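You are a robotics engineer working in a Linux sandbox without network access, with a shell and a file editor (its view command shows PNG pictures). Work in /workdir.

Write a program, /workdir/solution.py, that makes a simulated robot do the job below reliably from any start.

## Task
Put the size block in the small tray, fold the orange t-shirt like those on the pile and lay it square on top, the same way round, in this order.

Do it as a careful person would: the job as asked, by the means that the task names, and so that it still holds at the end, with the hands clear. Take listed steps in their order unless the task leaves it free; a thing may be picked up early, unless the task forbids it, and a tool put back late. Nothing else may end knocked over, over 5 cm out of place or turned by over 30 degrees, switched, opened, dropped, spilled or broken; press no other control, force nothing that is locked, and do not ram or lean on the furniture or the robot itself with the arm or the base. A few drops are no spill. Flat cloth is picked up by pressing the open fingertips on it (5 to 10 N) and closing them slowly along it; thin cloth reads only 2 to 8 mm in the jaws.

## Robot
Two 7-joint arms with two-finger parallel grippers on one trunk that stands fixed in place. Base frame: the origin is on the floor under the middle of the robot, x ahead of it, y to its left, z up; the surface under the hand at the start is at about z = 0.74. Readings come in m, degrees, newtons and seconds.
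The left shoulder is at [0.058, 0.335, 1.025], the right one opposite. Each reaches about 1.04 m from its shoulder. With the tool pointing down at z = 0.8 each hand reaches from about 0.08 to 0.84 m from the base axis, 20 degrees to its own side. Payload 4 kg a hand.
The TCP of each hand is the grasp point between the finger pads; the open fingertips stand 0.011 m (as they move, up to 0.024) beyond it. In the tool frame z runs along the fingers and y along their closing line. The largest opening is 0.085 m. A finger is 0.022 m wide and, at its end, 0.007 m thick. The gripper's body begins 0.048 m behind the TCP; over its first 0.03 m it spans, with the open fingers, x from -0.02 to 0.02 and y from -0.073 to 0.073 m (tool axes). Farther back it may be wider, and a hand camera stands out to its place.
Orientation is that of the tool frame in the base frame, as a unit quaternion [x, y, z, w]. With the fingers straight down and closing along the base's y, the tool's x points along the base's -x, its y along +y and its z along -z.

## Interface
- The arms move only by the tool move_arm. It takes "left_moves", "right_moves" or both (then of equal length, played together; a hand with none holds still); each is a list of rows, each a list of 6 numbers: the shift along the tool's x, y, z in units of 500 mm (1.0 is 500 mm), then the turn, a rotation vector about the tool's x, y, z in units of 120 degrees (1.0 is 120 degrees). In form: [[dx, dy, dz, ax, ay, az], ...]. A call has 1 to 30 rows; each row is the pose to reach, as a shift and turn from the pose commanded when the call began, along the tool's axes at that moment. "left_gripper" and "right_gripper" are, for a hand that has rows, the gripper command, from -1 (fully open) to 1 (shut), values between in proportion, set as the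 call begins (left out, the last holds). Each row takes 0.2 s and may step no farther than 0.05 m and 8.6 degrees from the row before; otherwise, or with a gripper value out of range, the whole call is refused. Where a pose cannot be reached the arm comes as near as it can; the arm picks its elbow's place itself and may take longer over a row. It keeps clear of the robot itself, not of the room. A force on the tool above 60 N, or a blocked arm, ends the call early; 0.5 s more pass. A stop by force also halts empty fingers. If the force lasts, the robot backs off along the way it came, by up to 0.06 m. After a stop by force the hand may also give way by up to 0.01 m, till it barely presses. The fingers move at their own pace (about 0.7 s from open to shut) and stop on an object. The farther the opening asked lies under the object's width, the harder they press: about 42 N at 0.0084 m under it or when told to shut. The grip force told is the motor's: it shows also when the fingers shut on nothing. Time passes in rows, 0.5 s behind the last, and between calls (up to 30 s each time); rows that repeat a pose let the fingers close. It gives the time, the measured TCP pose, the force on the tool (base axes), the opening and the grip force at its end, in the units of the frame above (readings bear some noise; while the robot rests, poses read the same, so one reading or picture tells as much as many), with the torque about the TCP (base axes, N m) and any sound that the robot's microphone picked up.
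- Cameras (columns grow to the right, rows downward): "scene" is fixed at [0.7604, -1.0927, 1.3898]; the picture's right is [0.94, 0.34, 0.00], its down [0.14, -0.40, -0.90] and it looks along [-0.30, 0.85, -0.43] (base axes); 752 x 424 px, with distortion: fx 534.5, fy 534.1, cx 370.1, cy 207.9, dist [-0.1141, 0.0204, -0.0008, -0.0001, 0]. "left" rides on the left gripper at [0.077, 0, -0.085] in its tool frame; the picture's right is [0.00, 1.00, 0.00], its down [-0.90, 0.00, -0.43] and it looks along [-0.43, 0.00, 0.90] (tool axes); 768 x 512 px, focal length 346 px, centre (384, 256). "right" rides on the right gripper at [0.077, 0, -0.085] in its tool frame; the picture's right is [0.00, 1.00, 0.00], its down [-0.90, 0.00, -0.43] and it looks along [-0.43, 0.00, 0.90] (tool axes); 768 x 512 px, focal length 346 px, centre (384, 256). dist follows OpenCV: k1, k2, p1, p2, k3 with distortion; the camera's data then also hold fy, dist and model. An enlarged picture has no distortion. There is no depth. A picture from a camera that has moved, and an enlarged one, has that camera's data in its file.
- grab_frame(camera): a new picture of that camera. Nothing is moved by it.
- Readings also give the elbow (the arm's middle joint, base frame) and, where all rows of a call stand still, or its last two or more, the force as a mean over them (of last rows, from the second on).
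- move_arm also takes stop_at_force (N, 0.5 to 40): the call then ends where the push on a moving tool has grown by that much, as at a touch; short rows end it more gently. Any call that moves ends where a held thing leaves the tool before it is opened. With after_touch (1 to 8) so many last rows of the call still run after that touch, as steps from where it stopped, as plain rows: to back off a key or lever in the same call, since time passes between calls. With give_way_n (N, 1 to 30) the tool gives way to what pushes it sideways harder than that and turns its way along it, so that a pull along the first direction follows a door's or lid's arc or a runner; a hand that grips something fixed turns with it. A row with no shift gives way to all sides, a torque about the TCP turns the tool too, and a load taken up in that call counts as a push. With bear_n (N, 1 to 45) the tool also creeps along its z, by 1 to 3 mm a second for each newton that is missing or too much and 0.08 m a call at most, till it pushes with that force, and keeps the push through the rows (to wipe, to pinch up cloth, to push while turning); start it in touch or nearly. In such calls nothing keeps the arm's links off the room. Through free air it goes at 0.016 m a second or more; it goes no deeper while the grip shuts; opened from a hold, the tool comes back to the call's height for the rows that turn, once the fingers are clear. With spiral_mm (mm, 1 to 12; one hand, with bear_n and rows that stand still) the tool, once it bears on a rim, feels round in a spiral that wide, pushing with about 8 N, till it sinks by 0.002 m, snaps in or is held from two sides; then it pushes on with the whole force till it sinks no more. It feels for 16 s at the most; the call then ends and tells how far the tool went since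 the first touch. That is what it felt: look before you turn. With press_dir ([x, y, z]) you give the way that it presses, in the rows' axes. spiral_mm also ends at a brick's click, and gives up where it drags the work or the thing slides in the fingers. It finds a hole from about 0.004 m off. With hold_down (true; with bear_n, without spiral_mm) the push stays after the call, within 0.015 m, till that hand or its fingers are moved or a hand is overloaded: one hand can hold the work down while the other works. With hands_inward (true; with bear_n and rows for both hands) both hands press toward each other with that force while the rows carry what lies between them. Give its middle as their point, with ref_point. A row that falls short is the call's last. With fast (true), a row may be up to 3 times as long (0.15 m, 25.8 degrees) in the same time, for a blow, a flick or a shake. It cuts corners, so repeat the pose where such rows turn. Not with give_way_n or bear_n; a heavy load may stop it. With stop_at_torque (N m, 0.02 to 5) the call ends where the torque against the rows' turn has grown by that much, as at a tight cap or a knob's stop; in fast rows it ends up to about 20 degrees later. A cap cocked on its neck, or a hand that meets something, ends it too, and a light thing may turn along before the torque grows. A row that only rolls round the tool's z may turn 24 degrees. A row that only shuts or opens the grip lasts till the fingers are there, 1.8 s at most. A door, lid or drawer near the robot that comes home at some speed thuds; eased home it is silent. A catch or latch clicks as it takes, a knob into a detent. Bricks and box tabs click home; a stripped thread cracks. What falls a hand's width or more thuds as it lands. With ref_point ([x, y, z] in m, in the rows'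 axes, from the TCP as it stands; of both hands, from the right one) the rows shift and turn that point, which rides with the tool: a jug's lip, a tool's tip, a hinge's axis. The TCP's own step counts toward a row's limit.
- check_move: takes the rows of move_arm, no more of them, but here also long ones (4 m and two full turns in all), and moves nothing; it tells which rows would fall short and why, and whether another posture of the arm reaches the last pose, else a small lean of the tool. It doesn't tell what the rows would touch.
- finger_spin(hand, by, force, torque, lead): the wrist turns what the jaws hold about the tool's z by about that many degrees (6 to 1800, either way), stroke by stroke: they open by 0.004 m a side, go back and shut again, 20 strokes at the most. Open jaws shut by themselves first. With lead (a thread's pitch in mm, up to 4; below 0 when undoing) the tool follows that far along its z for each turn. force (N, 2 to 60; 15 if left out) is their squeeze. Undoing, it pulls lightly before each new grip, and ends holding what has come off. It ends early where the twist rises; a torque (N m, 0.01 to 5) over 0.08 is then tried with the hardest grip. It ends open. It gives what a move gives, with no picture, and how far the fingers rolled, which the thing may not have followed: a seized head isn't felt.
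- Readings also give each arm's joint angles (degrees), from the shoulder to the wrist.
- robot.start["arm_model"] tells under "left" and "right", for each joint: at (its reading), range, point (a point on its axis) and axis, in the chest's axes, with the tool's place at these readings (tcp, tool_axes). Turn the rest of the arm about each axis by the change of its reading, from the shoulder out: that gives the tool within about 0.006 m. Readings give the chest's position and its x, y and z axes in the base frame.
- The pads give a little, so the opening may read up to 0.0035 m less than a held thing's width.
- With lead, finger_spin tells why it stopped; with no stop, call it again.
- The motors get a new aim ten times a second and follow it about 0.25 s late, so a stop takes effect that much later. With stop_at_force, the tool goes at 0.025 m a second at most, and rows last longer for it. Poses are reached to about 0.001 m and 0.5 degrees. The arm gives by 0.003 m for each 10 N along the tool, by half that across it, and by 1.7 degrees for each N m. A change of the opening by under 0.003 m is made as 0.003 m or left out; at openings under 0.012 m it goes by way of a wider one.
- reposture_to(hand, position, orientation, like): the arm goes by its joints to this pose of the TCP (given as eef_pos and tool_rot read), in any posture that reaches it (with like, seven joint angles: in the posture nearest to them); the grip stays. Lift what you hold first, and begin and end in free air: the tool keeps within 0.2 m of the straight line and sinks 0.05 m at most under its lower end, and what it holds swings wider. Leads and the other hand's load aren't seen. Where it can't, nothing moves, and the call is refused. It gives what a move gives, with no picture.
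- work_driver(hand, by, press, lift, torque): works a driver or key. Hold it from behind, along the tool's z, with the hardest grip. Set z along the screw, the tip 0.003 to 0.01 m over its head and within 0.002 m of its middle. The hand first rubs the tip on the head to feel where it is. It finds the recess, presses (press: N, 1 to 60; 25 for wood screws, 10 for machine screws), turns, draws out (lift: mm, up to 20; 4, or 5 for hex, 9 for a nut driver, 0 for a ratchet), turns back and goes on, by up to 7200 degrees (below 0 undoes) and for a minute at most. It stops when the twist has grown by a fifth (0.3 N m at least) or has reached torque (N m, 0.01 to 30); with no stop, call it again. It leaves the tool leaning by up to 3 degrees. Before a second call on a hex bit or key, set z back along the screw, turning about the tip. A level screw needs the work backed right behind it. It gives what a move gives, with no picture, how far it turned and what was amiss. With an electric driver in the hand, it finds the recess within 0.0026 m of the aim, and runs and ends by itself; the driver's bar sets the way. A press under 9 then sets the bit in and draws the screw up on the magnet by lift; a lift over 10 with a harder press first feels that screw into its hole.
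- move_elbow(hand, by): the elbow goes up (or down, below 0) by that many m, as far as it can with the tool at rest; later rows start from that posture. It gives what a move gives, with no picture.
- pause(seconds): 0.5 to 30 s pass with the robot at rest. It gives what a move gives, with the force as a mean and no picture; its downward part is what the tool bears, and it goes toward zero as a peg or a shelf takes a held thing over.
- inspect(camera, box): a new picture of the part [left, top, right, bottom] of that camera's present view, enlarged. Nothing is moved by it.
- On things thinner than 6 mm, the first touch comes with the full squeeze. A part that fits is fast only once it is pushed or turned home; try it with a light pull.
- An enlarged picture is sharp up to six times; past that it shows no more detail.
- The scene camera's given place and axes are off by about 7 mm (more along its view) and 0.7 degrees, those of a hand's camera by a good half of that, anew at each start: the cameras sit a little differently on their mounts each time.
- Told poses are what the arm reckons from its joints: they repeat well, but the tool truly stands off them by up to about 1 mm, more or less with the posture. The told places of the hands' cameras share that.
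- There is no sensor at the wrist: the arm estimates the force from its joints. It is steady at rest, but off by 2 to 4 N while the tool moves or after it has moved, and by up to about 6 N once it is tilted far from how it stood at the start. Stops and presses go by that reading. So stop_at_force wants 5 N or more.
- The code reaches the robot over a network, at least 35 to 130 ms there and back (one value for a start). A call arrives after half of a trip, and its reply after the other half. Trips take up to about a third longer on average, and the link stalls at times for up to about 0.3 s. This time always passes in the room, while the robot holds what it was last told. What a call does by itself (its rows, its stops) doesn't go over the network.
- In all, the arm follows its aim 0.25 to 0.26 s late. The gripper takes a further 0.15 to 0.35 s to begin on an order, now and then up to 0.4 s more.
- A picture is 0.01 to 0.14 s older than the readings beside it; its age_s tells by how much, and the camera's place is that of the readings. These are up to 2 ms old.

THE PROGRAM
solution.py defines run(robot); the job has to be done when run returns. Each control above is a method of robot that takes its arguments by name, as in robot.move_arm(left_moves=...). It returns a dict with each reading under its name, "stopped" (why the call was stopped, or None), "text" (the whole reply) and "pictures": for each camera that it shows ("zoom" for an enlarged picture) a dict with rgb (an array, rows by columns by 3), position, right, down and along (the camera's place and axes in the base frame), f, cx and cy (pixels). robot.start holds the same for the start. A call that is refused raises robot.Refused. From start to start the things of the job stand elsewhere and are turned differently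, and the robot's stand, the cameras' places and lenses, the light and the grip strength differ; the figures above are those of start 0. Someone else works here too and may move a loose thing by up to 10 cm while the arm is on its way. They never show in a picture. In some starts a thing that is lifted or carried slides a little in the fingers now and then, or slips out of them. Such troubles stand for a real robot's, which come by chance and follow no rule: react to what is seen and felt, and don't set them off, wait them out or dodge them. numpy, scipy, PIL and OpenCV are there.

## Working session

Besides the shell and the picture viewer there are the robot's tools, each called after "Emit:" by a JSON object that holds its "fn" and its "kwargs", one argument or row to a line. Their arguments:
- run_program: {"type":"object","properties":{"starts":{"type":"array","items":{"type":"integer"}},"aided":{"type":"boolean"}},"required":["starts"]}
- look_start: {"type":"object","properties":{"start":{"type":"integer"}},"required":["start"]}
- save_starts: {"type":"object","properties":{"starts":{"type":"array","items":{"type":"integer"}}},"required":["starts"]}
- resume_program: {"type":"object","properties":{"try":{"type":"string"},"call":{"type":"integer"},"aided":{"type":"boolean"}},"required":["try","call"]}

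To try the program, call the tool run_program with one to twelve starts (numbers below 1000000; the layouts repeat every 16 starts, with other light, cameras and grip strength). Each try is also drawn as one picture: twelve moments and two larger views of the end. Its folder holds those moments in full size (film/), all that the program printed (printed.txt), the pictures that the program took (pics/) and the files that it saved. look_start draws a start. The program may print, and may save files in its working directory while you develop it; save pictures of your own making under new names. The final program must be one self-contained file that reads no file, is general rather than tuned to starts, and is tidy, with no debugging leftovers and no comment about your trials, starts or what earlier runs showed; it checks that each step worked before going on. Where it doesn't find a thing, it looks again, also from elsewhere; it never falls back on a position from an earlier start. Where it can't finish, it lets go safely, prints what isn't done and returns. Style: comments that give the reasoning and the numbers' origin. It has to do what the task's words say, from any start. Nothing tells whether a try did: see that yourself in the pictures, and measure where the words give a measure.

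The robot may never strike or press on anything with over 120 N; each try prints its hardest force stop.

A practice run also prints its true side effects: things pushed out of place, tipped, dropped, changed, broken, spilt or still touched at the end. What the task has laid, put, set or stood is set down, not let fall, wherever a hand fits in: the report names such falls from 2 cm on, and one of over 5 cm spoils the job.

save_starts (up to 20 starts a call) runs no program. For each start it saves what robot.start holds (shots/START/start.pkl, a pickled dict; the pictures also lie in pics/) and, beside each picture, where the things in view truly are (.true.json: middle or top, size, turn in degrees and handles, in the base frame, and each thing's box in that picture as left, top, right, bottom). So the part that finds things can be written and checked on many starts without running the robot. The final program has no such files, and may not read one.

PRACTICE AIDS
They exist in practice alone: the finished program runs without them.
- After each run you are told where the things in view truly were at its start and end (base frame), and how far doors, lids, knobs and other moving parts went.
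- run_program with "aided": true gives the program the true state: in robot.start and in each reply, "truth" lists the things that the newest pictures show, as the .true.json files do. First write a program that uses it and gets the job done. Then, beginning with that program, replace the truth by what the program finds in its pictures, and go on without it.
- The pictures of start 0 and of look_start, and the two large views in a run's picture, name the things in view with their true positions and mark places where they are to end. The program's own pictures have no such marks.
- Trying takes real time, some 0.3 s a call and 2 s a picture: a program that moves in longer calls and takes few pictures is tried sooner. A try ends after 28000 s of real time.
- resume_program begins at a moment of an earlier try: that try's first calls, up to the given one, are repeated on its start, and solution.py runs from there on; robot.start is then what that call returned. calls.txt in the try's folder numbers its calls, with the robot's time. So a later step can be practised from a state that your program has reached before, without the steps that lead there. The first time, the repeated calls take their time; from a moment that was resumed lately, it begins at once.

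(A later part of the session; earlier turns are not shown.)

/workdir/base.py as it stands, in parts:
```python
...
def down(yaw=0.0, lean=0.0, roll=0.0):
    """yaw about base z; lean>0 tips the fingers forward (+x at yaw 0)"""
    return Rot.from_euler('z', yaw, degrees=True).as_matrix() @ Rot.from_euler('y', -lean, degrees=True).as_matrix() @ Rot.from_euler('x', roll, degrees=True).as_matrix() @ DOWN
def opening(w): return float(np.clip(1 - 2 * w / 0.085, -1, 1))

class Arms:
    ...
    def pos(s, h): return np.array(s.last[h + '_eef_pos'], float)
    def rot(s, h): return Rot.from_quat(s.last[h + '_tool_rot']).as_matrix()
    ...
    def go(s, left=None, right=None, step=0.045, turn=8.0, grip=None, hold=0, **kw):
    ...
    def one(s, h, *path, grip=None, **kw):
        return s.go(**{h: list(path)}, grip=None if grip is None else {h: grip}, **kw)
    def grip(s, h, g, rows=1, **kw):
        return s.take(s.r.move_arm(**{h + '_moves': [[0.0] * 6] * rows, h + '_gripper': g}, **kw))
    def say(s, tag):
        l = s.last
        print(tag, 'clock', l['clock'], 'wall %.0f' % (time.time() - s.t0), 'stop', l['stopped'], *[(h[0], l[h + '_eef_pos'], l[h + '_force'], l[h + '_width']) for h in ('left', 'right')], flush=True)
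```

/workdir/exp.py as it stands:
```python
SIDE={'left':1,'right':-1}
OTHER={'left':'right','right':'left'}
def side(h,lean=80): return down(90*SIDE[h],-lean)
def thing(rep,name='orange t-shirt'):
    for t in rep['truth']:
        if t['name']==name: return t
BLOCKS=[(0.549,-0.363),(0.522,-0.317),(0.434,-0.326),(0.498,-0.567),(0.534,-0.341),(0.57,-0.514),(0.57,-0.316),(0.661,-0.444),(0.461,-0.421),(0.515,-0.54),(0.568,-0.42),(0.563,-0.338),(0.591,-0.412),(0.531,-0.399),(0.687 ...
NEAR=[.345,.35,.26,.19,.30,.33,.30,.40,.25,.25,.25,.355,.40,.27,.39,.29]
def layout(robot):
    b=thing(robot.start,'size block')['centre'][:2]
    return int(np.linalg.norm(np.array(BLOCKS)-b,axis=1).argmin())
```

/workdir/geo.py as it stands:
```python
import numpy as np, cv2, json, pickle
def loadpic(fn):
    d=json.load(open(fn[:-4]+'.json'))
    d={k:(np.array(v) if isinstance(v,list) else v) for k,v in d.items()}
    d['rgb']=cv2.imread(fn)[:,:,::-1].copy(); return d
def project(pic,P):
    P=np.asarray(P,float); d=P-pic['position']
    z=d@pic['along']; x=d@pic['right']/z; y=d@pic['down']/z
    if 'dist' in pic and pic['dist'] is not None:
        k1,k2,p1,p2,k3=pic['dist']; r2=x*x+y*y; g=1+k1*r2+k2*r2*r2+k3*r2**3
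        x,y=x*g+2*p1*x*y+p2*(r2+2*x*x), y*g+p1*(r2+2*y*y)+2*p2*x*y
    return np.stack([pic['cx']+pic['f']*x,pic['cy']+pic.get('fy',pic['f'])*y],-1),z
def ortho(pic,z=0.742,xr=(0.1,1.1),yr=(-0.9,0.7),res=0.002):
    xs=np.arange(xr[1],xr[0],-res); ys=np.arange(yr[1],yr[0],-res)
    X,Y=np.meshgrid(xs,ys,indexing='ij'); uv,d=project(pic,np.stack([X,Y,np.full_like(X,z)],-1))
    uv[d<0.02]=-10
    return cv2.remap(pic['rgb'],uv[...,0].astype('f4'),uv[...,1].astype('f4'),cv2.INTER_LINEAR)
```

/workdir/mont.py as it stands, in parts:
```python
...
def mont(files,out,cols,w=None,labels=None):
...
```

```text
............................................................................................................................................................................................................................................................................................................................................................................................................................................................................................................................................................................................................................................................................................................................................................................................................................................................................................................................................................................................................................................................................................................................................................................................................................................................................................................................................................................................................................................................................................................................................................

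start 8: the program ran to its end; ended at 46 s after 33 calls; force stops 0; side effects: none; picture: runs/005_start8/film.png
truly, at the start (base frame, m): size block middle [0.461, -0.421, 0.811], turned -98.0 degrees; tee dish top [0.396, 0.263, 0.744], turned 2.0 degrees; orange t-shirt middle [0.496, -0.068, 0.773], its own corners (two of the hem, then the upper outer ends) [[0.457, -0.102, 0.775], [0.455, -0.077, 0.741], [0.515, -0.032, 0.741], [0.481, -0.187, 0.751]], the middle of its top edge [0.553, -0.094, 0.742], 17% lying open; folded orange t-shirt middle [0.486, -0.425, 0.792], turned -105.0 degrees; folded orange t-shirt middle [0.487, -0.438, 0.771], turned -104.0 degrees; folded orange t-shirt middle [0.494, -0.432, 0.75], turned -107.0 degrees; small tray middle [0.396, 0.263, 0.748], turned 2.0 degrees
truly, at the end (base frame, m): size block middle [0.461, -0.421, 0.811], turned -98.0 degrees; tee dish top [0.396, 0.263, 0.744], turned 2.0 degrees; orange t-shirt middle [0.536, -0.066, 0.758], its own corners (two of the hem, then the upper outer ends) [[0.555, 0.22, 0.742], [0.616, 0.049, 0.749], [0.505, -0.287, 0.762], [0.516, -0.119, 0.741]], the middle of its top edge [0.508, -0.149, 0.742], 30% lying open; small tray middle [0.396, 0.263, 0.748], turned 2.0 degrees; folded orange t-shirt middle [0.486, -0.425, 0.792], turned -105.0 degrees; folded orange t-shirt middle [0.487, -0.438, 0.771], turned -104.0 degrees
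497], [0.5, -0.4, -0.9], 0.0853)
down clock 4.0 wall 9 stop None ('l', [0.4958, -0.0677, 0.8004], [-1.3, 1.3, 2.6], 0.0396) ('r', [0.4999, -0.3006, 1.0497], [0.1, -0.5, -0.8], 0.0853)
shut clock 6.2 wall 50 stop None ('l', [0.4956, -0.069, 0.7985], [-1.5, 1.4, 2.0], 0.0043) ('r', [0.4999, -0.3006, 1.0497], [0.1, -0.6, -0.9], 0.0853)
    [[0.575, -0.273, 1.16], [0.557, -0.291, 0.926], [0.488, -0.204, 0.741], [0.624, -0.243, 0.865]] [0.592, -0.166, 0.801] 0.12 1.21
laid clock 12.1 wall 145 stop None ('l', [0.5303, 0.2033, 0.8301], [-0.7, 0.6, 0.8], 0.0043) ('r', [0.4999, -0.3005, 1.0498], [0.2, -0.6, 0.4], 0.0853)
    [[0.529, 0.179, 0.785], [0.548, -0.011, 0.785], [0.472, -0.181, 0.744], [0.605, -0.059, 0.76]] [0.571, -0.102, 0.773] 0.31 0.798
touch clock 17.8 wall 196 stop stopped in row 1 (right hand): the force on the tool changed by as much as was asked; the commanded pose now lies on the row's line, as far along as the tool got ('l', [0.5001, 0.2564, 1.0496], [-0.3, 0.8, 0.2], 0.0853) ('r', [0.4769, -0.166, 0.7655], [0.8, -0.4, 1.9], 0.0351)
pinched clock 20.4 wall 236 stop None ('l', [0.5, 0.2564, 1.0496], [-0.3, 0.9, 0.0], 0.0853) ('r', [0.4771, -0.1658, 0.7661], [-1.8, 0.1, 7.5], 0.0028)
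    [[0.53, 0.207, 0.742], [0.544, 0.168, 0.9], [0.551, 0.134, 1.247], [0.597, 0.135, 0.778]] [0.62, 0.207, 1.041] 0.1 1.28
laid clock 27.3 wall 330 stop None ('l', [0.5001, 0.2564, 1.0495], [-0.2, 0.7, 0.6], 0.0853) ('r', [0.5311, -0.2939, 0.8303], [0.6, -0.5, 0.4], 0.0028)
    [[0.483, 0.213, 0.742], [0.487, 0.093, 0.753], [0.513, -0.308, 0.742], [0.611, 0.148, 0.744]] [0.615, -0.056, 0.742] 0.42 0.793
touch clock 34.1 wall 368 stop stopped in row 1 (left hand): the force on the tool changed by as much as was asked; the commanded pose now lies on the row's line, as far along as the tool got ('l', [0.4859, 0.1972, 0.7673], [-0.6, 1.1, 3.3], 0.0351) ('r', [0.4997, -0.3437, 1.0497], [0.9, 0.4, 0.8], 0.0848)
pinched clock 36.3 wall 389 stop None ('l', [0.4864, 0.1978, 0.7676], [-2.0, 1.6, 7.8], 0.0041) ('r', [0.4996, -0.3437, 1.0497], [0.8, 0.5, 0.8], 0.0848)
    [[0.546, -0.204, 1.224], [0.571, -0.308, 1.019], [0.532, -0.332, 0.762], [0.515, -0.181, 0.856]] [0.516, -0.19, 0.79] 0.1 1.258
laid clock 44.0 wall 469 stop None ('l', [0.5328, 0.2063, 0.8298], [-2.0, 0.6, 0.6], 0.0041) ('r', [0.4998, -0.3439, 1.0494], [-1.1, -0.5, 0.1], 0.0848)
    [[0.555, 0.22, 0.742], [0.616, 0.049, 0.749], [0.505, -0.287, 0.762], [0.516, -0.119, 0.741]] [0.508, -0.149, 0.742] 0.3 0.809

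start 7: the program ran to its end; ended at 48 s after 33 calls; force stops 0; side effects: none; picture: runs/005_start7/film.png
truly, at the start (base frame, m): size block middle [0.661, -0.444, 0.811], turned -85.0 degrees; tee dish top [0.5, 0.166, 0.744], turned 16.0 degrees; orange t-shirt middle [0.592, -0.001, 0.773], its own corners (two of the hem, then the upper outer ends) [[0.567, -0.046, 0.775], [0.557, -0.023, 0.741], [0.598, 0.039, 0.741], [0.62, -0.118, 0.751]], the middle of its top edge [0.655, -0.005, 0.742], 18% lying open; small tray middle [0.5, 0.166, 0.748], turned 16.0 degrees
truly, at the end (base frame, m): size block middle [0.661, -0.444, 0.811], turned -85.0 degrees; tee dish top [0.5, 0.166, 0.744], turned 16.0 degrees; orange t-shirt middle [0.659, -0.15, 0.774], its own corners (two of the hem, then the upper outer ends) [[0.66, -0.215, 0.75], [0.64, -0.182, 0.741], [0.618, -0.079, 0.765], [0.654, -0.155, 0.75]], the middle of its top edge [0.714, -0.087, 0.755], 17% lying open; folded orange t-shirt middle [0.686, -0.442, 0.792], turned -93.0 degrees; folded orange t-shirt middle [0.688, -0.45, 0.771], turned -92.0 degrees; folded orange t-shirt middle [0.694, -0.447, 0.75], turned -94.0 degrees; small tray middle [0.5, 0.166, 0.748], turned 16.0 degrees
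3 near 0.4 yc -0.104
above clock 8.1 wall 8 stop None ('l', [0.5812, 0.0385, 0.9174], [-0.9, -0.3, 0.8], 0.0399) ('r', [0.4443, -0.3757, 1.0601], [-0.5, -0.2, 0.9], 0.0853)
down clock 9.2 wall 20 stop None ('l', [0.592, -0.0013, 0.8009], [-0.4, 0.6, 2.0], 0.0399) ('r', [0.4437, -0.3759, 1.059], [-0.3, -0.2, 1.0], 0.0853)
shut clock 12.1 wall 77 stop None ('l', [0.5919, -0.0012, 0.8005], [-0.1, 0.8, 1.7], 0.004) ('r', [0.4437, -0.376, 1.059], [-0.3, -0.2, 1.0], 0.0853)
    [[0.669, -0.183, 0.913], [0.647, -0.166, 0.742], [0.598, 0.039, 0.741], [0.652, -0.15, 0.759]] [0.662, -0.016, 0.741] 0.21 0.999
laid clock 18.2 wall 172 stop None ('l', [0.6467, -0.1438, 1.0078], [0.9, 0.3, -0.4], 0.004) ('r', [0.4437, -0.376, 1.059], [-0.2, -0.3, 1.0], 0.0853)
    [[0.669, -0.208, 0.748], [0.654, -0.193, 0.741], [0.597, 0.038, 0.741], [0.654, -0.148, 0.761]] [0.662, -0.016, 0.742] 0.26 0.815
touch clock 22.4 wall 207 stop None ('l', [0.6471, -0.1437, 1.0088], [0.2, -0.1, 1.5], 0.0853) ('r', [0.4469, -0.3727, 1.0522], [-0.7, -0.7, 1.5], 0.0353)
pinched clock 23.6 wall 208 stop None ('l', [0.6471, -0.1437, 1.0088], [0.2, -0.1, 1.4], 0.0853) ('r', [0.447, -0.3727, 1.0521], [-0.7, -0.7, 1.5], 0.0)
    [[0.669, -0.208, 0.748], [0.654, -0.193, 0.741], [0.597, 0.038, 0.741], [0.654, -0.148, 0.761]] [0.662, -0.016, 0.742] 0.26 0.815
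laid clock 25.7 wall 214 stop None ('l', [0.6471, -0.1437, 1.0087], [0.2, -0.1, 1.4], 0.0853) ('r', [0.4472, -0.3712, 1.0521], [-0.6, -1.0, 1.2], 0.0)
    [[0.669, -0.208, 0.748], [0.654, -0.193, 0.741], [0.597, 0.038, 0.741], [0.654, -0.148, 0.761]] [0.662, -0.016, 0.742] 0.26 0.815
touch clock 33.5 wall 254 stop stopped in row 1 (left hand): the force on the tool changed by as much as was asked; the commanded pose now lies on the row's line, as far along as the tool got ('l', [0.6021, 0.0232, 0.7696], [0.1, -0.4, 3.3], 0.0349) ('r', [0.4472, -0.3711, 1.0521], [-0.5, -1.0, 1.1], 0.0853)
pinched clock 39.1 wall 355 stop None ('l', [0.603, 0.0232, 0.7701], [1.3, -0.1, 7.7], 0.0061) ('r', [0.4471, -0.3711, 1.0521], [-0.5, -1.0, 1.0], 0.0853)
    [[0.664, -0.215, 0.751], [0.643, -0.183, 0.742], [0.648, -0.125, 0.987], [0.657, -0.156, 0.758]] [0.674, -0.084, 0.837] 0.14 1.013
laid clock 45.9 wall 449 stop None ('l', [0.6507, -0.129, 1.0251], [0.3, 0.7, 0.0], 0.0053) ('r', [0.4472, -0.371, 1.0521], [-0.6, -0.8, 1.1], 0.0853)
    [[0.66, -0.215, 0.75], [0.64, -0.182, 0.741], [0.618, -0.079, 0.765], [0.654, -0.155, 0.75]] [0.714, -0.087, 0.755] 0.17 0.849

start 12: the program ran to its end; ended at 33 s after 33 calls; force stops 0; side effects: none; picture: runs/005_start12/film.png
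truly, at the start (base frame, m): size block middle [0.591, -0.412, 0.811], turned -106.0 degrees; tee dish top [0.607, 0.243, 0.744], turned 5.0 degrees; orange t-shirt middle [0.711, -0.076, 0.773], its own corners (two of the hem, then the upper outer ends) [[0.67, -0.107, 0.775], [0.67, -0.082, 0.741], [0.733, -0.042, 0.741], [0.689, -0.194, 0.751]], the middle of its top edge [0.767, -0.106, 0.742], 17% lying open; folded orange t-shirt middle [0.615, -0.42, 0.792], turned -114.0 degrees; folded orange t-shirt middle [0.615, -0.426, 0.771], turned -113.0 degrees; folded orange t-shirt middle [0.622, -0.421, 0.75], turned -116.0 degrees; small tray middle [0.607, 0.243, 0.748], turned 5.0 degrees
truly, at the end (base frame, m): size block middle [0.591, -0.412, 0.811], turned -106.0 degrees; tee dish top [0.607, 0.243, 0.744], turned 5.0 degrees; orange t-shirt middle [0.692, -0.062, 0.765], its own corners (two of the hem, then the upper outer ends) [[0.654, -0.1, 0.767], [0.649, -0.074, 0.741], [0.73, -0.035, 0.741], [0.682, -0.185, 0.754]], the middle of its top edge [0.759, -0.102, 0.742], 20% lying open; folded orange t-shirt middle [0.615, -0.42, 0.792], turned -114.0 degrees; small tray middle [0.607, 0.243, 0.748], turned 5.0 degrees; folded orange t-shirt middle [0.615, -0.426, 0.771], turned -113.0 degrees; folded orange t-shirt middle [0.622, -0.421, 0.75], turned -116.0 degrees
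0.4998, -0.2996, 1.05], [1.2, -0.3, -0.9], 0.0852)
down clock 5.4 wall 7 stop None ('l', [0.6733, -0.0363, 0.9015], [-0.1, -2.0, 0.9], 0.0405) ('r', [0.4998, -0.2998, 1.0499], [1.4, -0.2, -0.8], 0.0852)
shut clock 6.8 wall 9 stop None ('l', [0.6734, -0.0364, 0.9016], [-0.3, -1.9, 0.9], 0.0) ('r', [0.4998, -0.2998, 1.0499], [1.4, -0.1, -0.8], 0.0852)
    [[0.67, -0.107, 0.775], [0.67, -0.082, 0.741], [0.733, -0.042, 0.741], [0.689, -0.194, 0.751]] [0.767, -0.106, 0.742] 0.17 0.831
laid clock 10.6 wall 16 stop None ('l', [0.673, -0.0477, 0.9194], [-0.2, -0.8, 1.6], 0.0) ('r', [0.4998, -0.2998, 1.0499], [1.3, 0.0, -1.2], 0.0852)
    [[0.67, -0.107, 0.775], [0.67, -0.082, 0.741], [0.733, -0.042, 0.741], [0.689, -0.194, 0.751]] [0.767, -0.106, 0.742] 0.17 0.831
touch clock 16.0 wall 60 stop stopped in row 1 (right hand): the force on the tool changed by as much as was asked (hand on the other arm); the commanded pose now lies on the row's line, as far along as the tool got ('l', [0.6341, -0.0258, 0.7735], [-0.3, -1.5, 3.3], 0.086) ('r', [0.6925, -0.1784, 0.838], [-0.3, -1.1, 0.1], 0.0352)
pinched clock 17.5 wall 81 stop None ('l', [0.6326, -0.0248, 0.7729], [2.2, -2.7, 2.6], 0.0864) ('r', [0.6921, -0.1782, 0.8377], [-2.1, 0.5, 3.3], 0.0)
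    [[0.651, -0.107, 0.764], [0.652, -0.082, 0.741], [0.73, -0.037, 0.741], [0.686, -0.188, 0.754]] [0.76, -0.103, 0.742] 0.19 0.814
laid clock 19.5 wall 113 stop None ('l', [0.6346, -0.0259, 0.7735], [-0.3, -1.6, 4.0], 0.086) ('r', [0.6926, -0.1664, 0.8536], [-0.1, -0.1, 0.8], 0.0)
    [[0.654, -0.1, 0.766], [0.649, -0.074, 0.741], [0.73, -0.035, 0.741], [0.682, -0.185, 0.754]] [0.759, -0.102, 0.742] 0.2 0.814
touch clock 27.3 wall 198 stop None ('l', [0.6669, -0.003, 0.8257], [-1.5, 1.0, 3.9], 0.0352) ('r', [0.6923, -0.1706, 0.8491], [1.3, -2.1, -0.8], 0.0852)
pinched clock 28.7 wall 200 stop None ('l', [0.6665, -0.0025, 0.8248], [-0.6, 0.7, 4.6], 0.0) ('r', [0.6917, -0.1699, 0.8486], [1.1, -2.2, -2.7], 0.0852)
    [[0.654, -0.1, 0.767], [0.649, -0.074, 0.741], [0.73, -0.035, 0.741], [0.682, -0.185, 0.754]] [0.759, -0.102, 0.742] 0.2 0.814
laid clock 31.4 wall 208 stop stopped in row 2 (left hand): the arm was blocked (hand on the other arm); the commanded pose is now the measured one ('l', [0.6548, -0.0139, 0.8359], [1.2, -0.9, 1.4], 0.0) ('r', [0.693, -0.1676, 0.8578], [0.5, -0.3, 0.5], 0.0852)
    [[0.654, -0.1, 0.767], [0.649, -0.074, 0.741], [0.73, -0.035, 0.741], [0.682, -0.185, 0.754]] [0.759, -0.102, 0.742] 0.2 0.814
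```

```bash
cd /workdir; cat > show.py <<'E'
import sys,glob
from geo import *; from mont import mont
def last(d,cam,k=-1): return sorted(glob.glob(f'{d}/pics/*_{cam}.png'))[k]
E
python3 -c "
from show import *
fs=[]
for s in (2,13,15):
    d=f'runs/005_start{s}'; fs+=[last(d,'right'),last(d,'left')]
d='runs/005_start8'; fs+=[last(d,'left',-1),last(d,'left',-2),last(d,'right',-1)]
mont(fs,'v/a.jpg',3,660)
"
```

```text
(no output)
```

View /workdir/v/a.jpg

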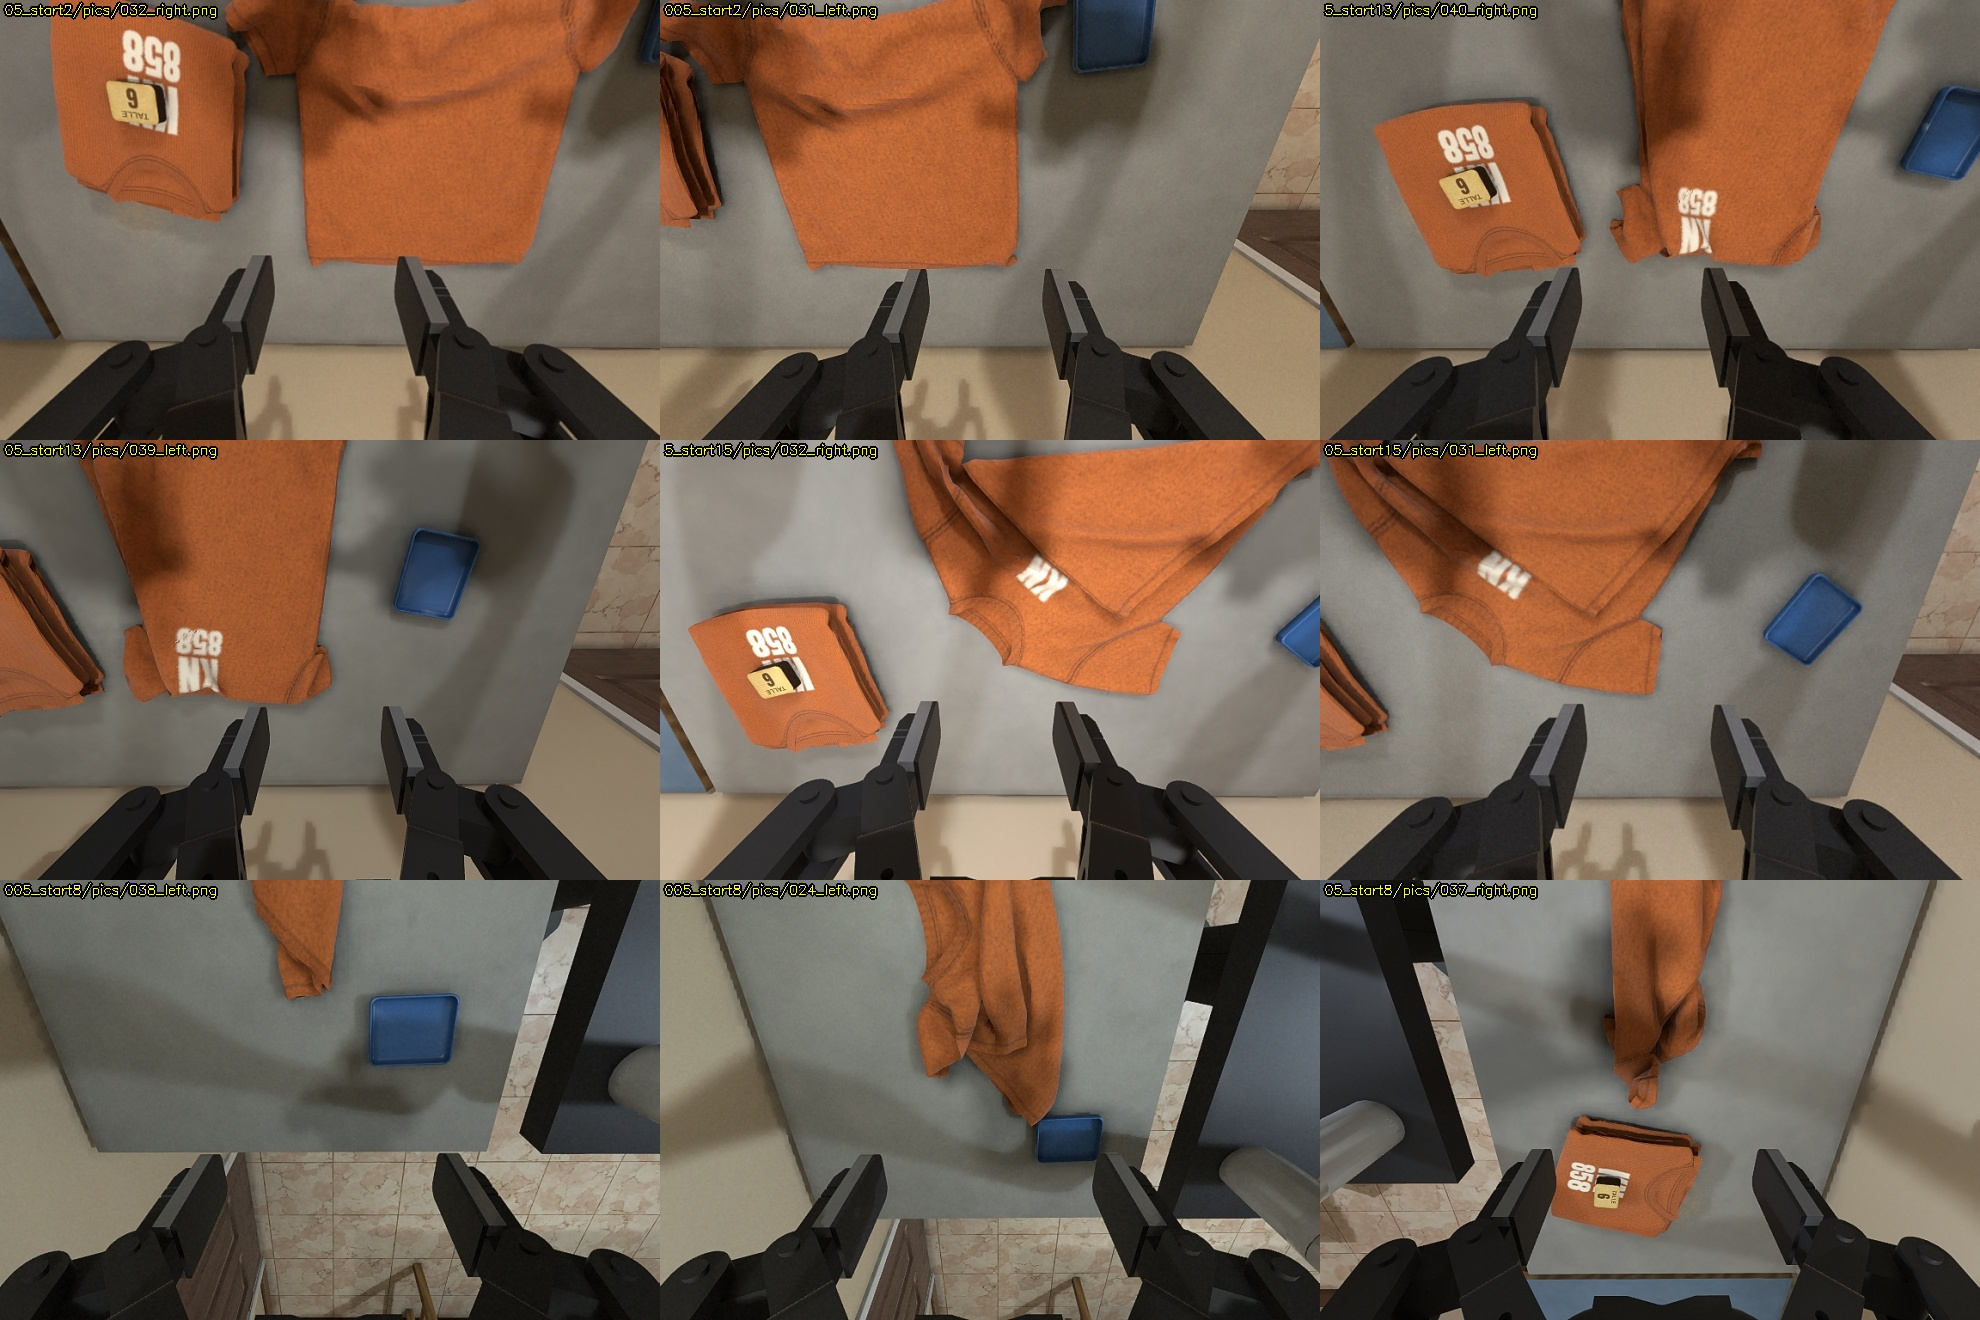

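```bash
cd /workdir; python3 -c "
from show import *
ims=[]
for s,cam in ((2,'right'),(13,'right'),(15,'right'),(15,'scene')):
    d=f'runs/005_start{s}'
    o=ortho(loadpic(last(d,cam)),z=0.743,xr=(0.2,0.8),yr=(-0.6,0.3),res=0.001)[:,:,::-1].copy()
    for x in np.arange(0.2,0.81,0.05): cv2.line(o,(0,int((0.8-x)/0.001)),(999,int((0.8-x)/0.001)),(0,255,0) if abs(x-0.5)<.01 else (90,90,90),1)
    for y in np.arange(-0.6,0.31,0.05): cv2.line(o,(int((0.3-y)/0.001),0),(int((0.3-y)/0.001),999),(0,255,0) if abs(y)<.01 else (90,90,90),1)
    ims.append(o)
mont(ims,'v/a.jpg',2)
"; cat runs/005_start13/printed.txt | cut -c1-200 | head -30
```

```text
variant 1 near 0.27 yc -0.051500000000000004
above clock 2.1 wall 2 stop None ('l', [0.5293, 0.0085, 0.8991], [0.5, 0.2, -0.3], 0.0399) ('r', [0.5002, -0.3, 1.0498], [1.5, -1.0, 0.4], 0.0851)
down clock 5.2 wall 15 stop None ('l', [0.5294, -0.0106, 0.8008], [-0.3, 0.1, 2.8], 0.0399) ('r', [0.4994, -0.2801, 0.98], [0.4, -2.3, 0.7], 0.0851)
shut clock 7.4 wall 57 stop None ('l', [0.5295, -0.0105, 0.8005], [-0.8, -0.2, 3.0], 0.0073) ('r', [0.4994, -0.2801, 0.9799], [0.5, -2.2, 0.7], 0.0851)
up clock 10.0 wall 102 stop None ('l', [0.5182, -0.0529, 1.4198], [-1.6, -1.0, 1.4], 0.0073) ('r', [0.4995, -0.2802, 0.9799], [0.9, -0.6, 0.1], 0.0851)
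    [[0.499, -0.114, 1.415], [0.446, -0.091, 1.18], [0.517, -0.109, 1.029], [0.585, -0.103, 1.311]] [0.577, -0.149, 1.227] 0.09 1.452
pre clock 11.3 wall 127 stop None ('l', [0.5183, -0.053, 1.4197], [-1.3, -1.5, 1.2], 0.0073) ('r', [0.5173, -0.3091, 1.0793], [0.4, -0.7, -0.8], 0.0851)
    [[0.499, -0.115, 1.415], [0.446, -0.097, 1.181], [0.521, -0.121, 1.03], [0.584, -0.105, 1.311]] [0.578, -0.154, 1.229] 0.09 1.452
shut clock 15.2 wall 173 stop None ('l', [0.5183, -0.053, 1.4196], [-1.6, -1.6, 1.2], 0.0073) ('r', [0.5212, -0.1159, 1.0446], [1.4, -2.6, 0.3], 0.002)
swap clock 20.1 wall 293 stop None ('l', [0.5195, 0.2283, 1.0192], [-1.7, -2.2, 2.6], 0.0851) ('r', [0.5206, -0.0508, 1.449], [0.2, 0.1, 0.0], 0.002)
    [[0.473, 0.049, 0.991], [0.542, -0.043, 1.163], [0.521, -0.049, 1.429], [0.542, 0.041, 1.009]] [0.539, -0.066, 1.235] 0.1 1.478
pre clock 21.0 wall 302 stop None ('l', [0.4735, 0.2483, 1.0414], [-1.4, -1.9, 1.9], 0.0851) ('r', [0.521, -0.0512, 1.4488], [1.0, 0.2, -0.4], 0.002)
    [[0.487, 0.044, 0.989], [0.546, -0.048, 1.164], [0.521, -0.049, 1.429], [0.547, 0.032, 1.008]] [0.541, -0.07, 1.236] 0.1 1.478
shut clock 25.0 wall 340 stop None ('l', [0.4851, 0.0392, 1.0037], [-0.4, -1.2, 3.0], 0.0023) ('r', [0.5205, -0.0509, 1.449], [1.3, 0.0, -0.9], 0.002)
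swap clock 31.2 wall 409 stop None ('l', [0.5212, -0.0531, 1.4508], [-1.3, -1.8, 1.1], 0.0023) ('r', [0.5201, -0.3319, 1.0199], [1.5, -0.3, 0.3], 0.0851)
    [[0.521, -0.071, 1.433], [0.468, -0.028, 1.199], [0.491, -0.122, 0.944], [0.475, -0.042, 1.09]] [0.498, -0.026, 0.998] 0.08 1.48
pre clock 33.3 wall 425 stop None ('l', [0.5211, -0.053, 1.4512], [-1.7, -1.6, 2.1], 0.0023) ('r', [0.4693, -0.2291, 1.2486], [1.2, 0.4, 1.9], 0.0851)
    [[0.521, -0.071, 1.434], [0.474, -0.031, 1.197], [0.507, -0.144, 0.946], [0.486, -0.055, 1.088]] [0.511, -0.043, 0.995] 0.09 1.481
shut clock 38.8 wall 468 stop None ('l', [0.5212, -0.053, 1.451], [-0.9, -1.0, 2.1], 0.0023) ('r', [0.473, -0.0257, 1.2119], [0.4, -0.7, -1.6], 0.0023)
spread clock 41.2 wall 488 stop None ('l', [0.6692, 0.0843, 1.1995], [0.3, -2.3, 0.8], 0.0023) ('r', [0.6698, -0.1864, 1.2005], [0.4, -0.2, -0.6], 0.0026)
    [[0.669, 0.077, 1.176], [0.672, -0.227, 1.199], [0.615, -0.175, 0.855], [0.628, 0.053, 0.824]] [0.701, -0.113, 0.765] 0.12 1.238
laid clock 45.2 wall 522 stop None ('l', [0.3303, 0.0814, 0.7896], [1.6, -1.2, 0.7], 0.0023) ('r', [0.3287, -0.1872, 0.791], [1.9, 0.3, -0.1], 0.0026)
survey clock 49.7 wall 541 stop None ('l', [0.4904, 0.0785, 1.0794], [-0.1, 0.5, 0.9], 0.0508) ('r', [0.4908, -0.1817, 1.0792], [-0.2, -1.3, -0.8], 0.0502)
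    [[0.312, 0.106, 0.742], [0.278, -0.217, 0.753], [0.619, -0.227, 0.741], [0.591, 0.077, 0.741]] [0.602, -0.126, 0.742] 0.61 0.796
........................................................................................................................................................................................................
```

View /workdir/v/a.jpg

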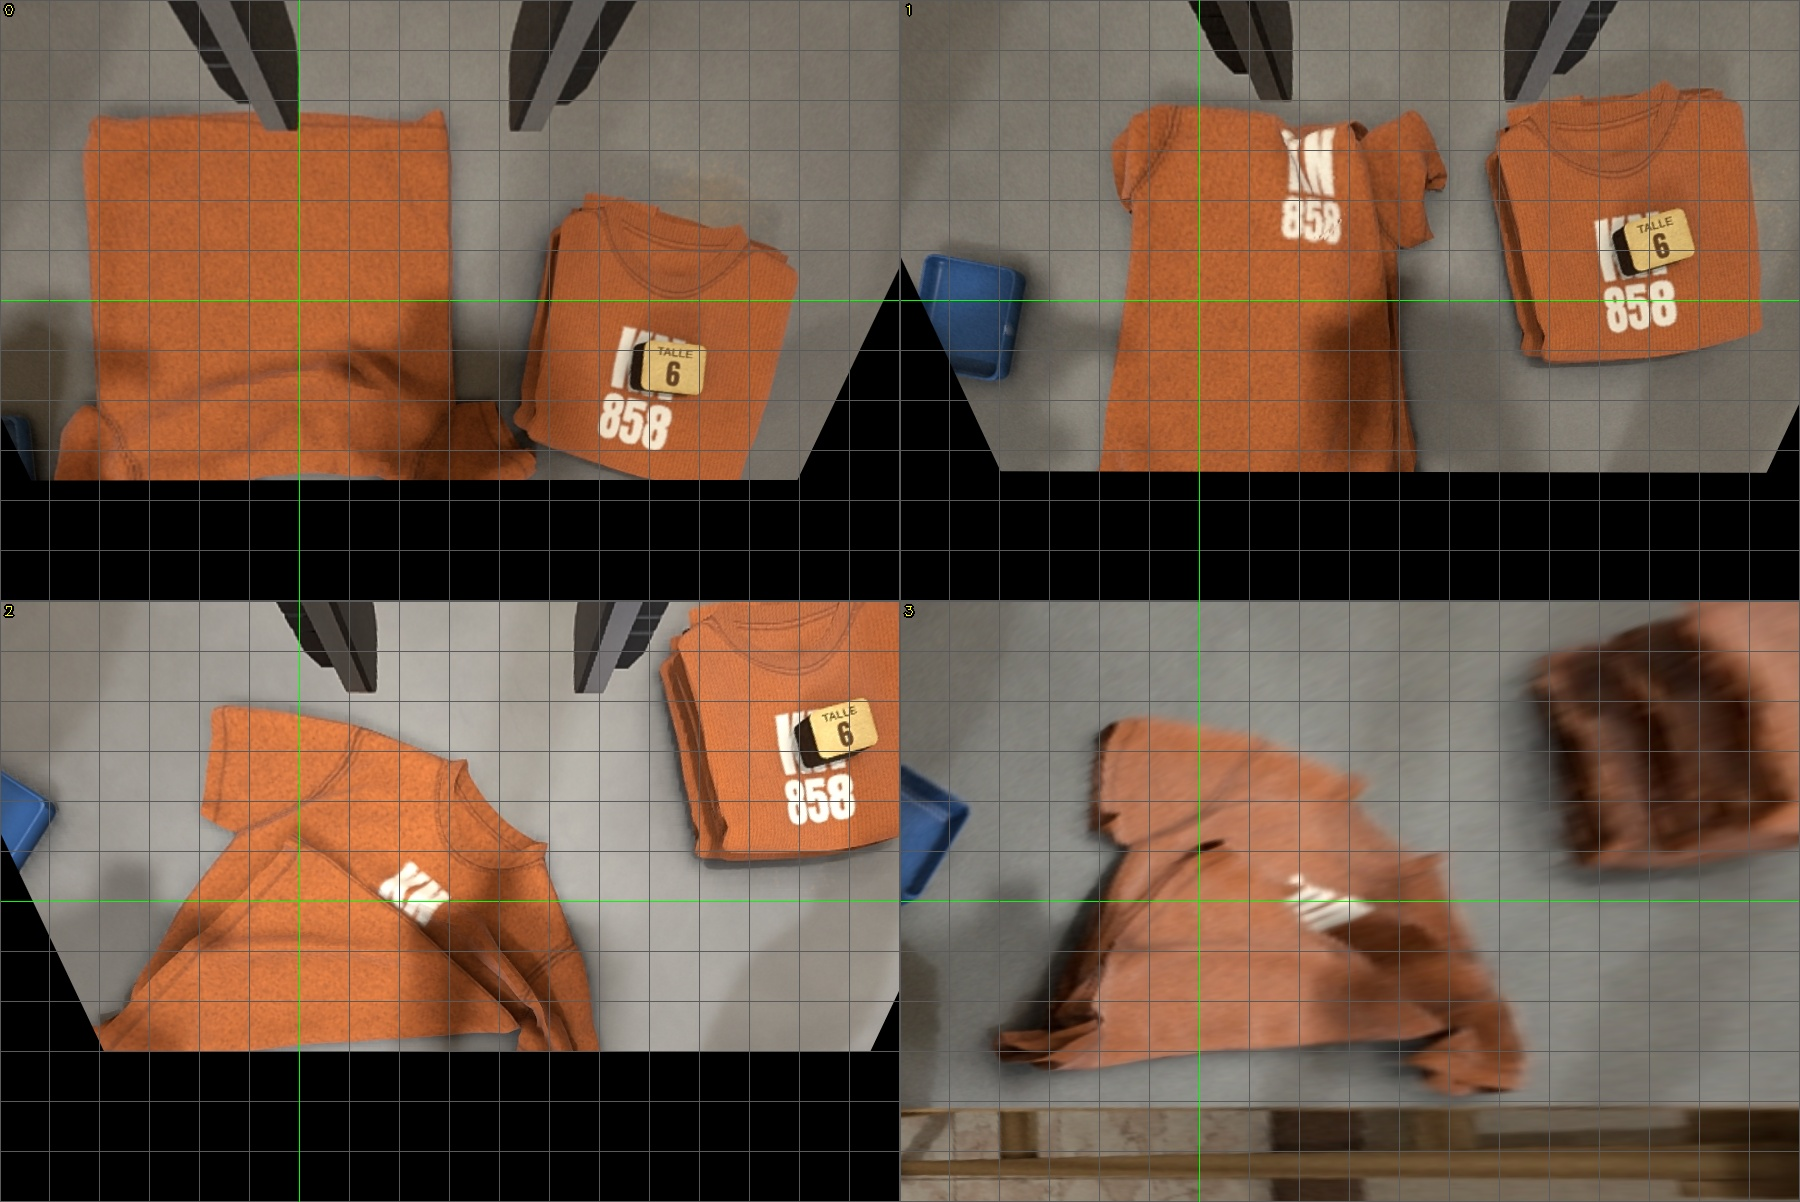

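```bash
cd /workdir; cat >> base.py <<'E'
def tool(head=0.0, lean=0.0, pitch=0.0):
    return Rot.from_euler('y', -pitch, degrees=True).as_matrix() @ down(head + 180, -lean)
CAM=np.array([0.077,0,-0.085])
E
cat base.py exp.py > solution.py; cat >> solution.py <<'E'
F=dict(step=0.12,turn=22,fast=True)
def run(robot):
    import sys; out=sys.stdout; sys.stdout=open('log.txt','w')
    A = Arms(robot); lay=layout(robot)
    xn=NEAR[lay]; b=np.array(thing(robot.start,'size block')['centre']); tr=np.array(thing(robot.start,'small tray')['centre']); yc=(b[1]+0.13+tr[1]-0.06)/2
    def at(c,R): return (np.array(c)-R@CAM,R)
    R=tool(0,20)
    A.go(left=[((0.42,0.28,1.15),down(90)),at((0.42,0.22,1.38),R)],right=[((0.42,-0.28,1.15),down(-90)),at((0.42,-0.28,1.38),R)],**F); A.say('s1'); print(A.last['text'])
    robot.grab_frame(camera='left');robot.grab_frame(camera='right')
    A.go(left=[at((xn+0.15,yc+0.15,1.33),R)],right=[at((xn+0.15,yc-0.15,1.33),R)],grip={'left':opening(0.04),'right':opening(0.04)},**F); A.say('s2'); print(A.last['text'])
    robot.grab_frame(camera='left');robot.grab_frame(camera='right')
    R=tool(0,15)
    A.go(left=[at((tr[0],tr[1],1.08),R)],right=[at((b[0]+0.02,b[1],1.18),R)],grip={'left':-1,'right':-1},**F); A.say('s3'); print(A.last['text'])
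    robot.grab_frame(camera='left');robot.grab_frame(camera='right')
    robot.inspect(camera='right',box=[184,50,584,317])
    A.go(right=[at((b[0]+0.02,b[1]+0.1,1.05),R)],**F); A.say('s4')
    robot.grab_frame(camera='right')
    if lay in (0,1,2,3):
        RL,RR=[(tool(0,0),tool(0,0)),(tool(-90,25),tool(90,25)),(tool(0,30),tool(0,30)),(tool(-45,30),tool(45,30))][lay]
        A.go(left=[((0.55,0.2,0.95),RL)],right=[((0.55,-0.2,0.95),RR)],grip={'left':1,'right':1},**F); A.say('a'); print(A.last['text'])
        for w in (0.22,0.18,0.14,0.10,0.06):
            A.go(left=[((0.55,w/2,0.95),RL)],right=[((0.55,-w/2,0.95),RR)]); A.say('close %s'%w); print(A.last['text'][:200])
        robot.grab_frame(camera='scene')
    if lay in (4,5,7,12):
        p=np.array({4:(0.66,-0.22),5:(0.71,-0.43),7:(0.79,-0.35),12:(0.76,-0.38)}[lay])
        A.go(right=[((0.45,-0.6,1.05),tool(0,10))],left=[((0.6,0.0,0.98),tool(-30,50))],**F)
        d=p-[0.058,0.335]; hd=np.degrees(np.arctan2(d[1],d[0]))
        A.go(left=[((p[0]-0.1,p[1]+0.05,0.95),tool(hd,65)),((p[0],p[1],0.86),tool(hd,65))],grip={'left':1}); A.say('far'); print(A.last['text'])
        robot.grab_frame(camera='scene')
        r=robot.check_move(left_moves=[[0,0,0.1,0,0,0],[0,0,0.4,0,0,0]]); print(r)
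        A.go(left=[(A.pos('left')+0.1*A.rot('left')[:,2]+[0,0,0.06],None)]); A.say('short'); print(A.last['text'])
        A.go(left=[((0.6,0.0,0.98),tool(-30,50))]); A.say('back'); print(A.last['text'])
    if lay in (6,8,9,10):
        h='left'; p=np.array([0.62,0.2]) if lay!=6 else np.array([0.7,0.2])
        for w,lean in ((0.085,0),(0.04,0),(0.04,20),(0.04,40)):
            A.one(h,((p[0],p[1],0.80),tool(0,lean)),grip=opening(w),hold=3)
            A.one(h,((p[0],p[1],0.74),tool(0,lean)),stop_at_force=6); A.say('touch %s %s'%(w,lean))
            A.grip(h,1.0,bear_n=7); A.say('   shut'); print(A.last['text'][:300])
    sys.stdout.close(); sys.stdout=out
E
```

```text
(no output)
```

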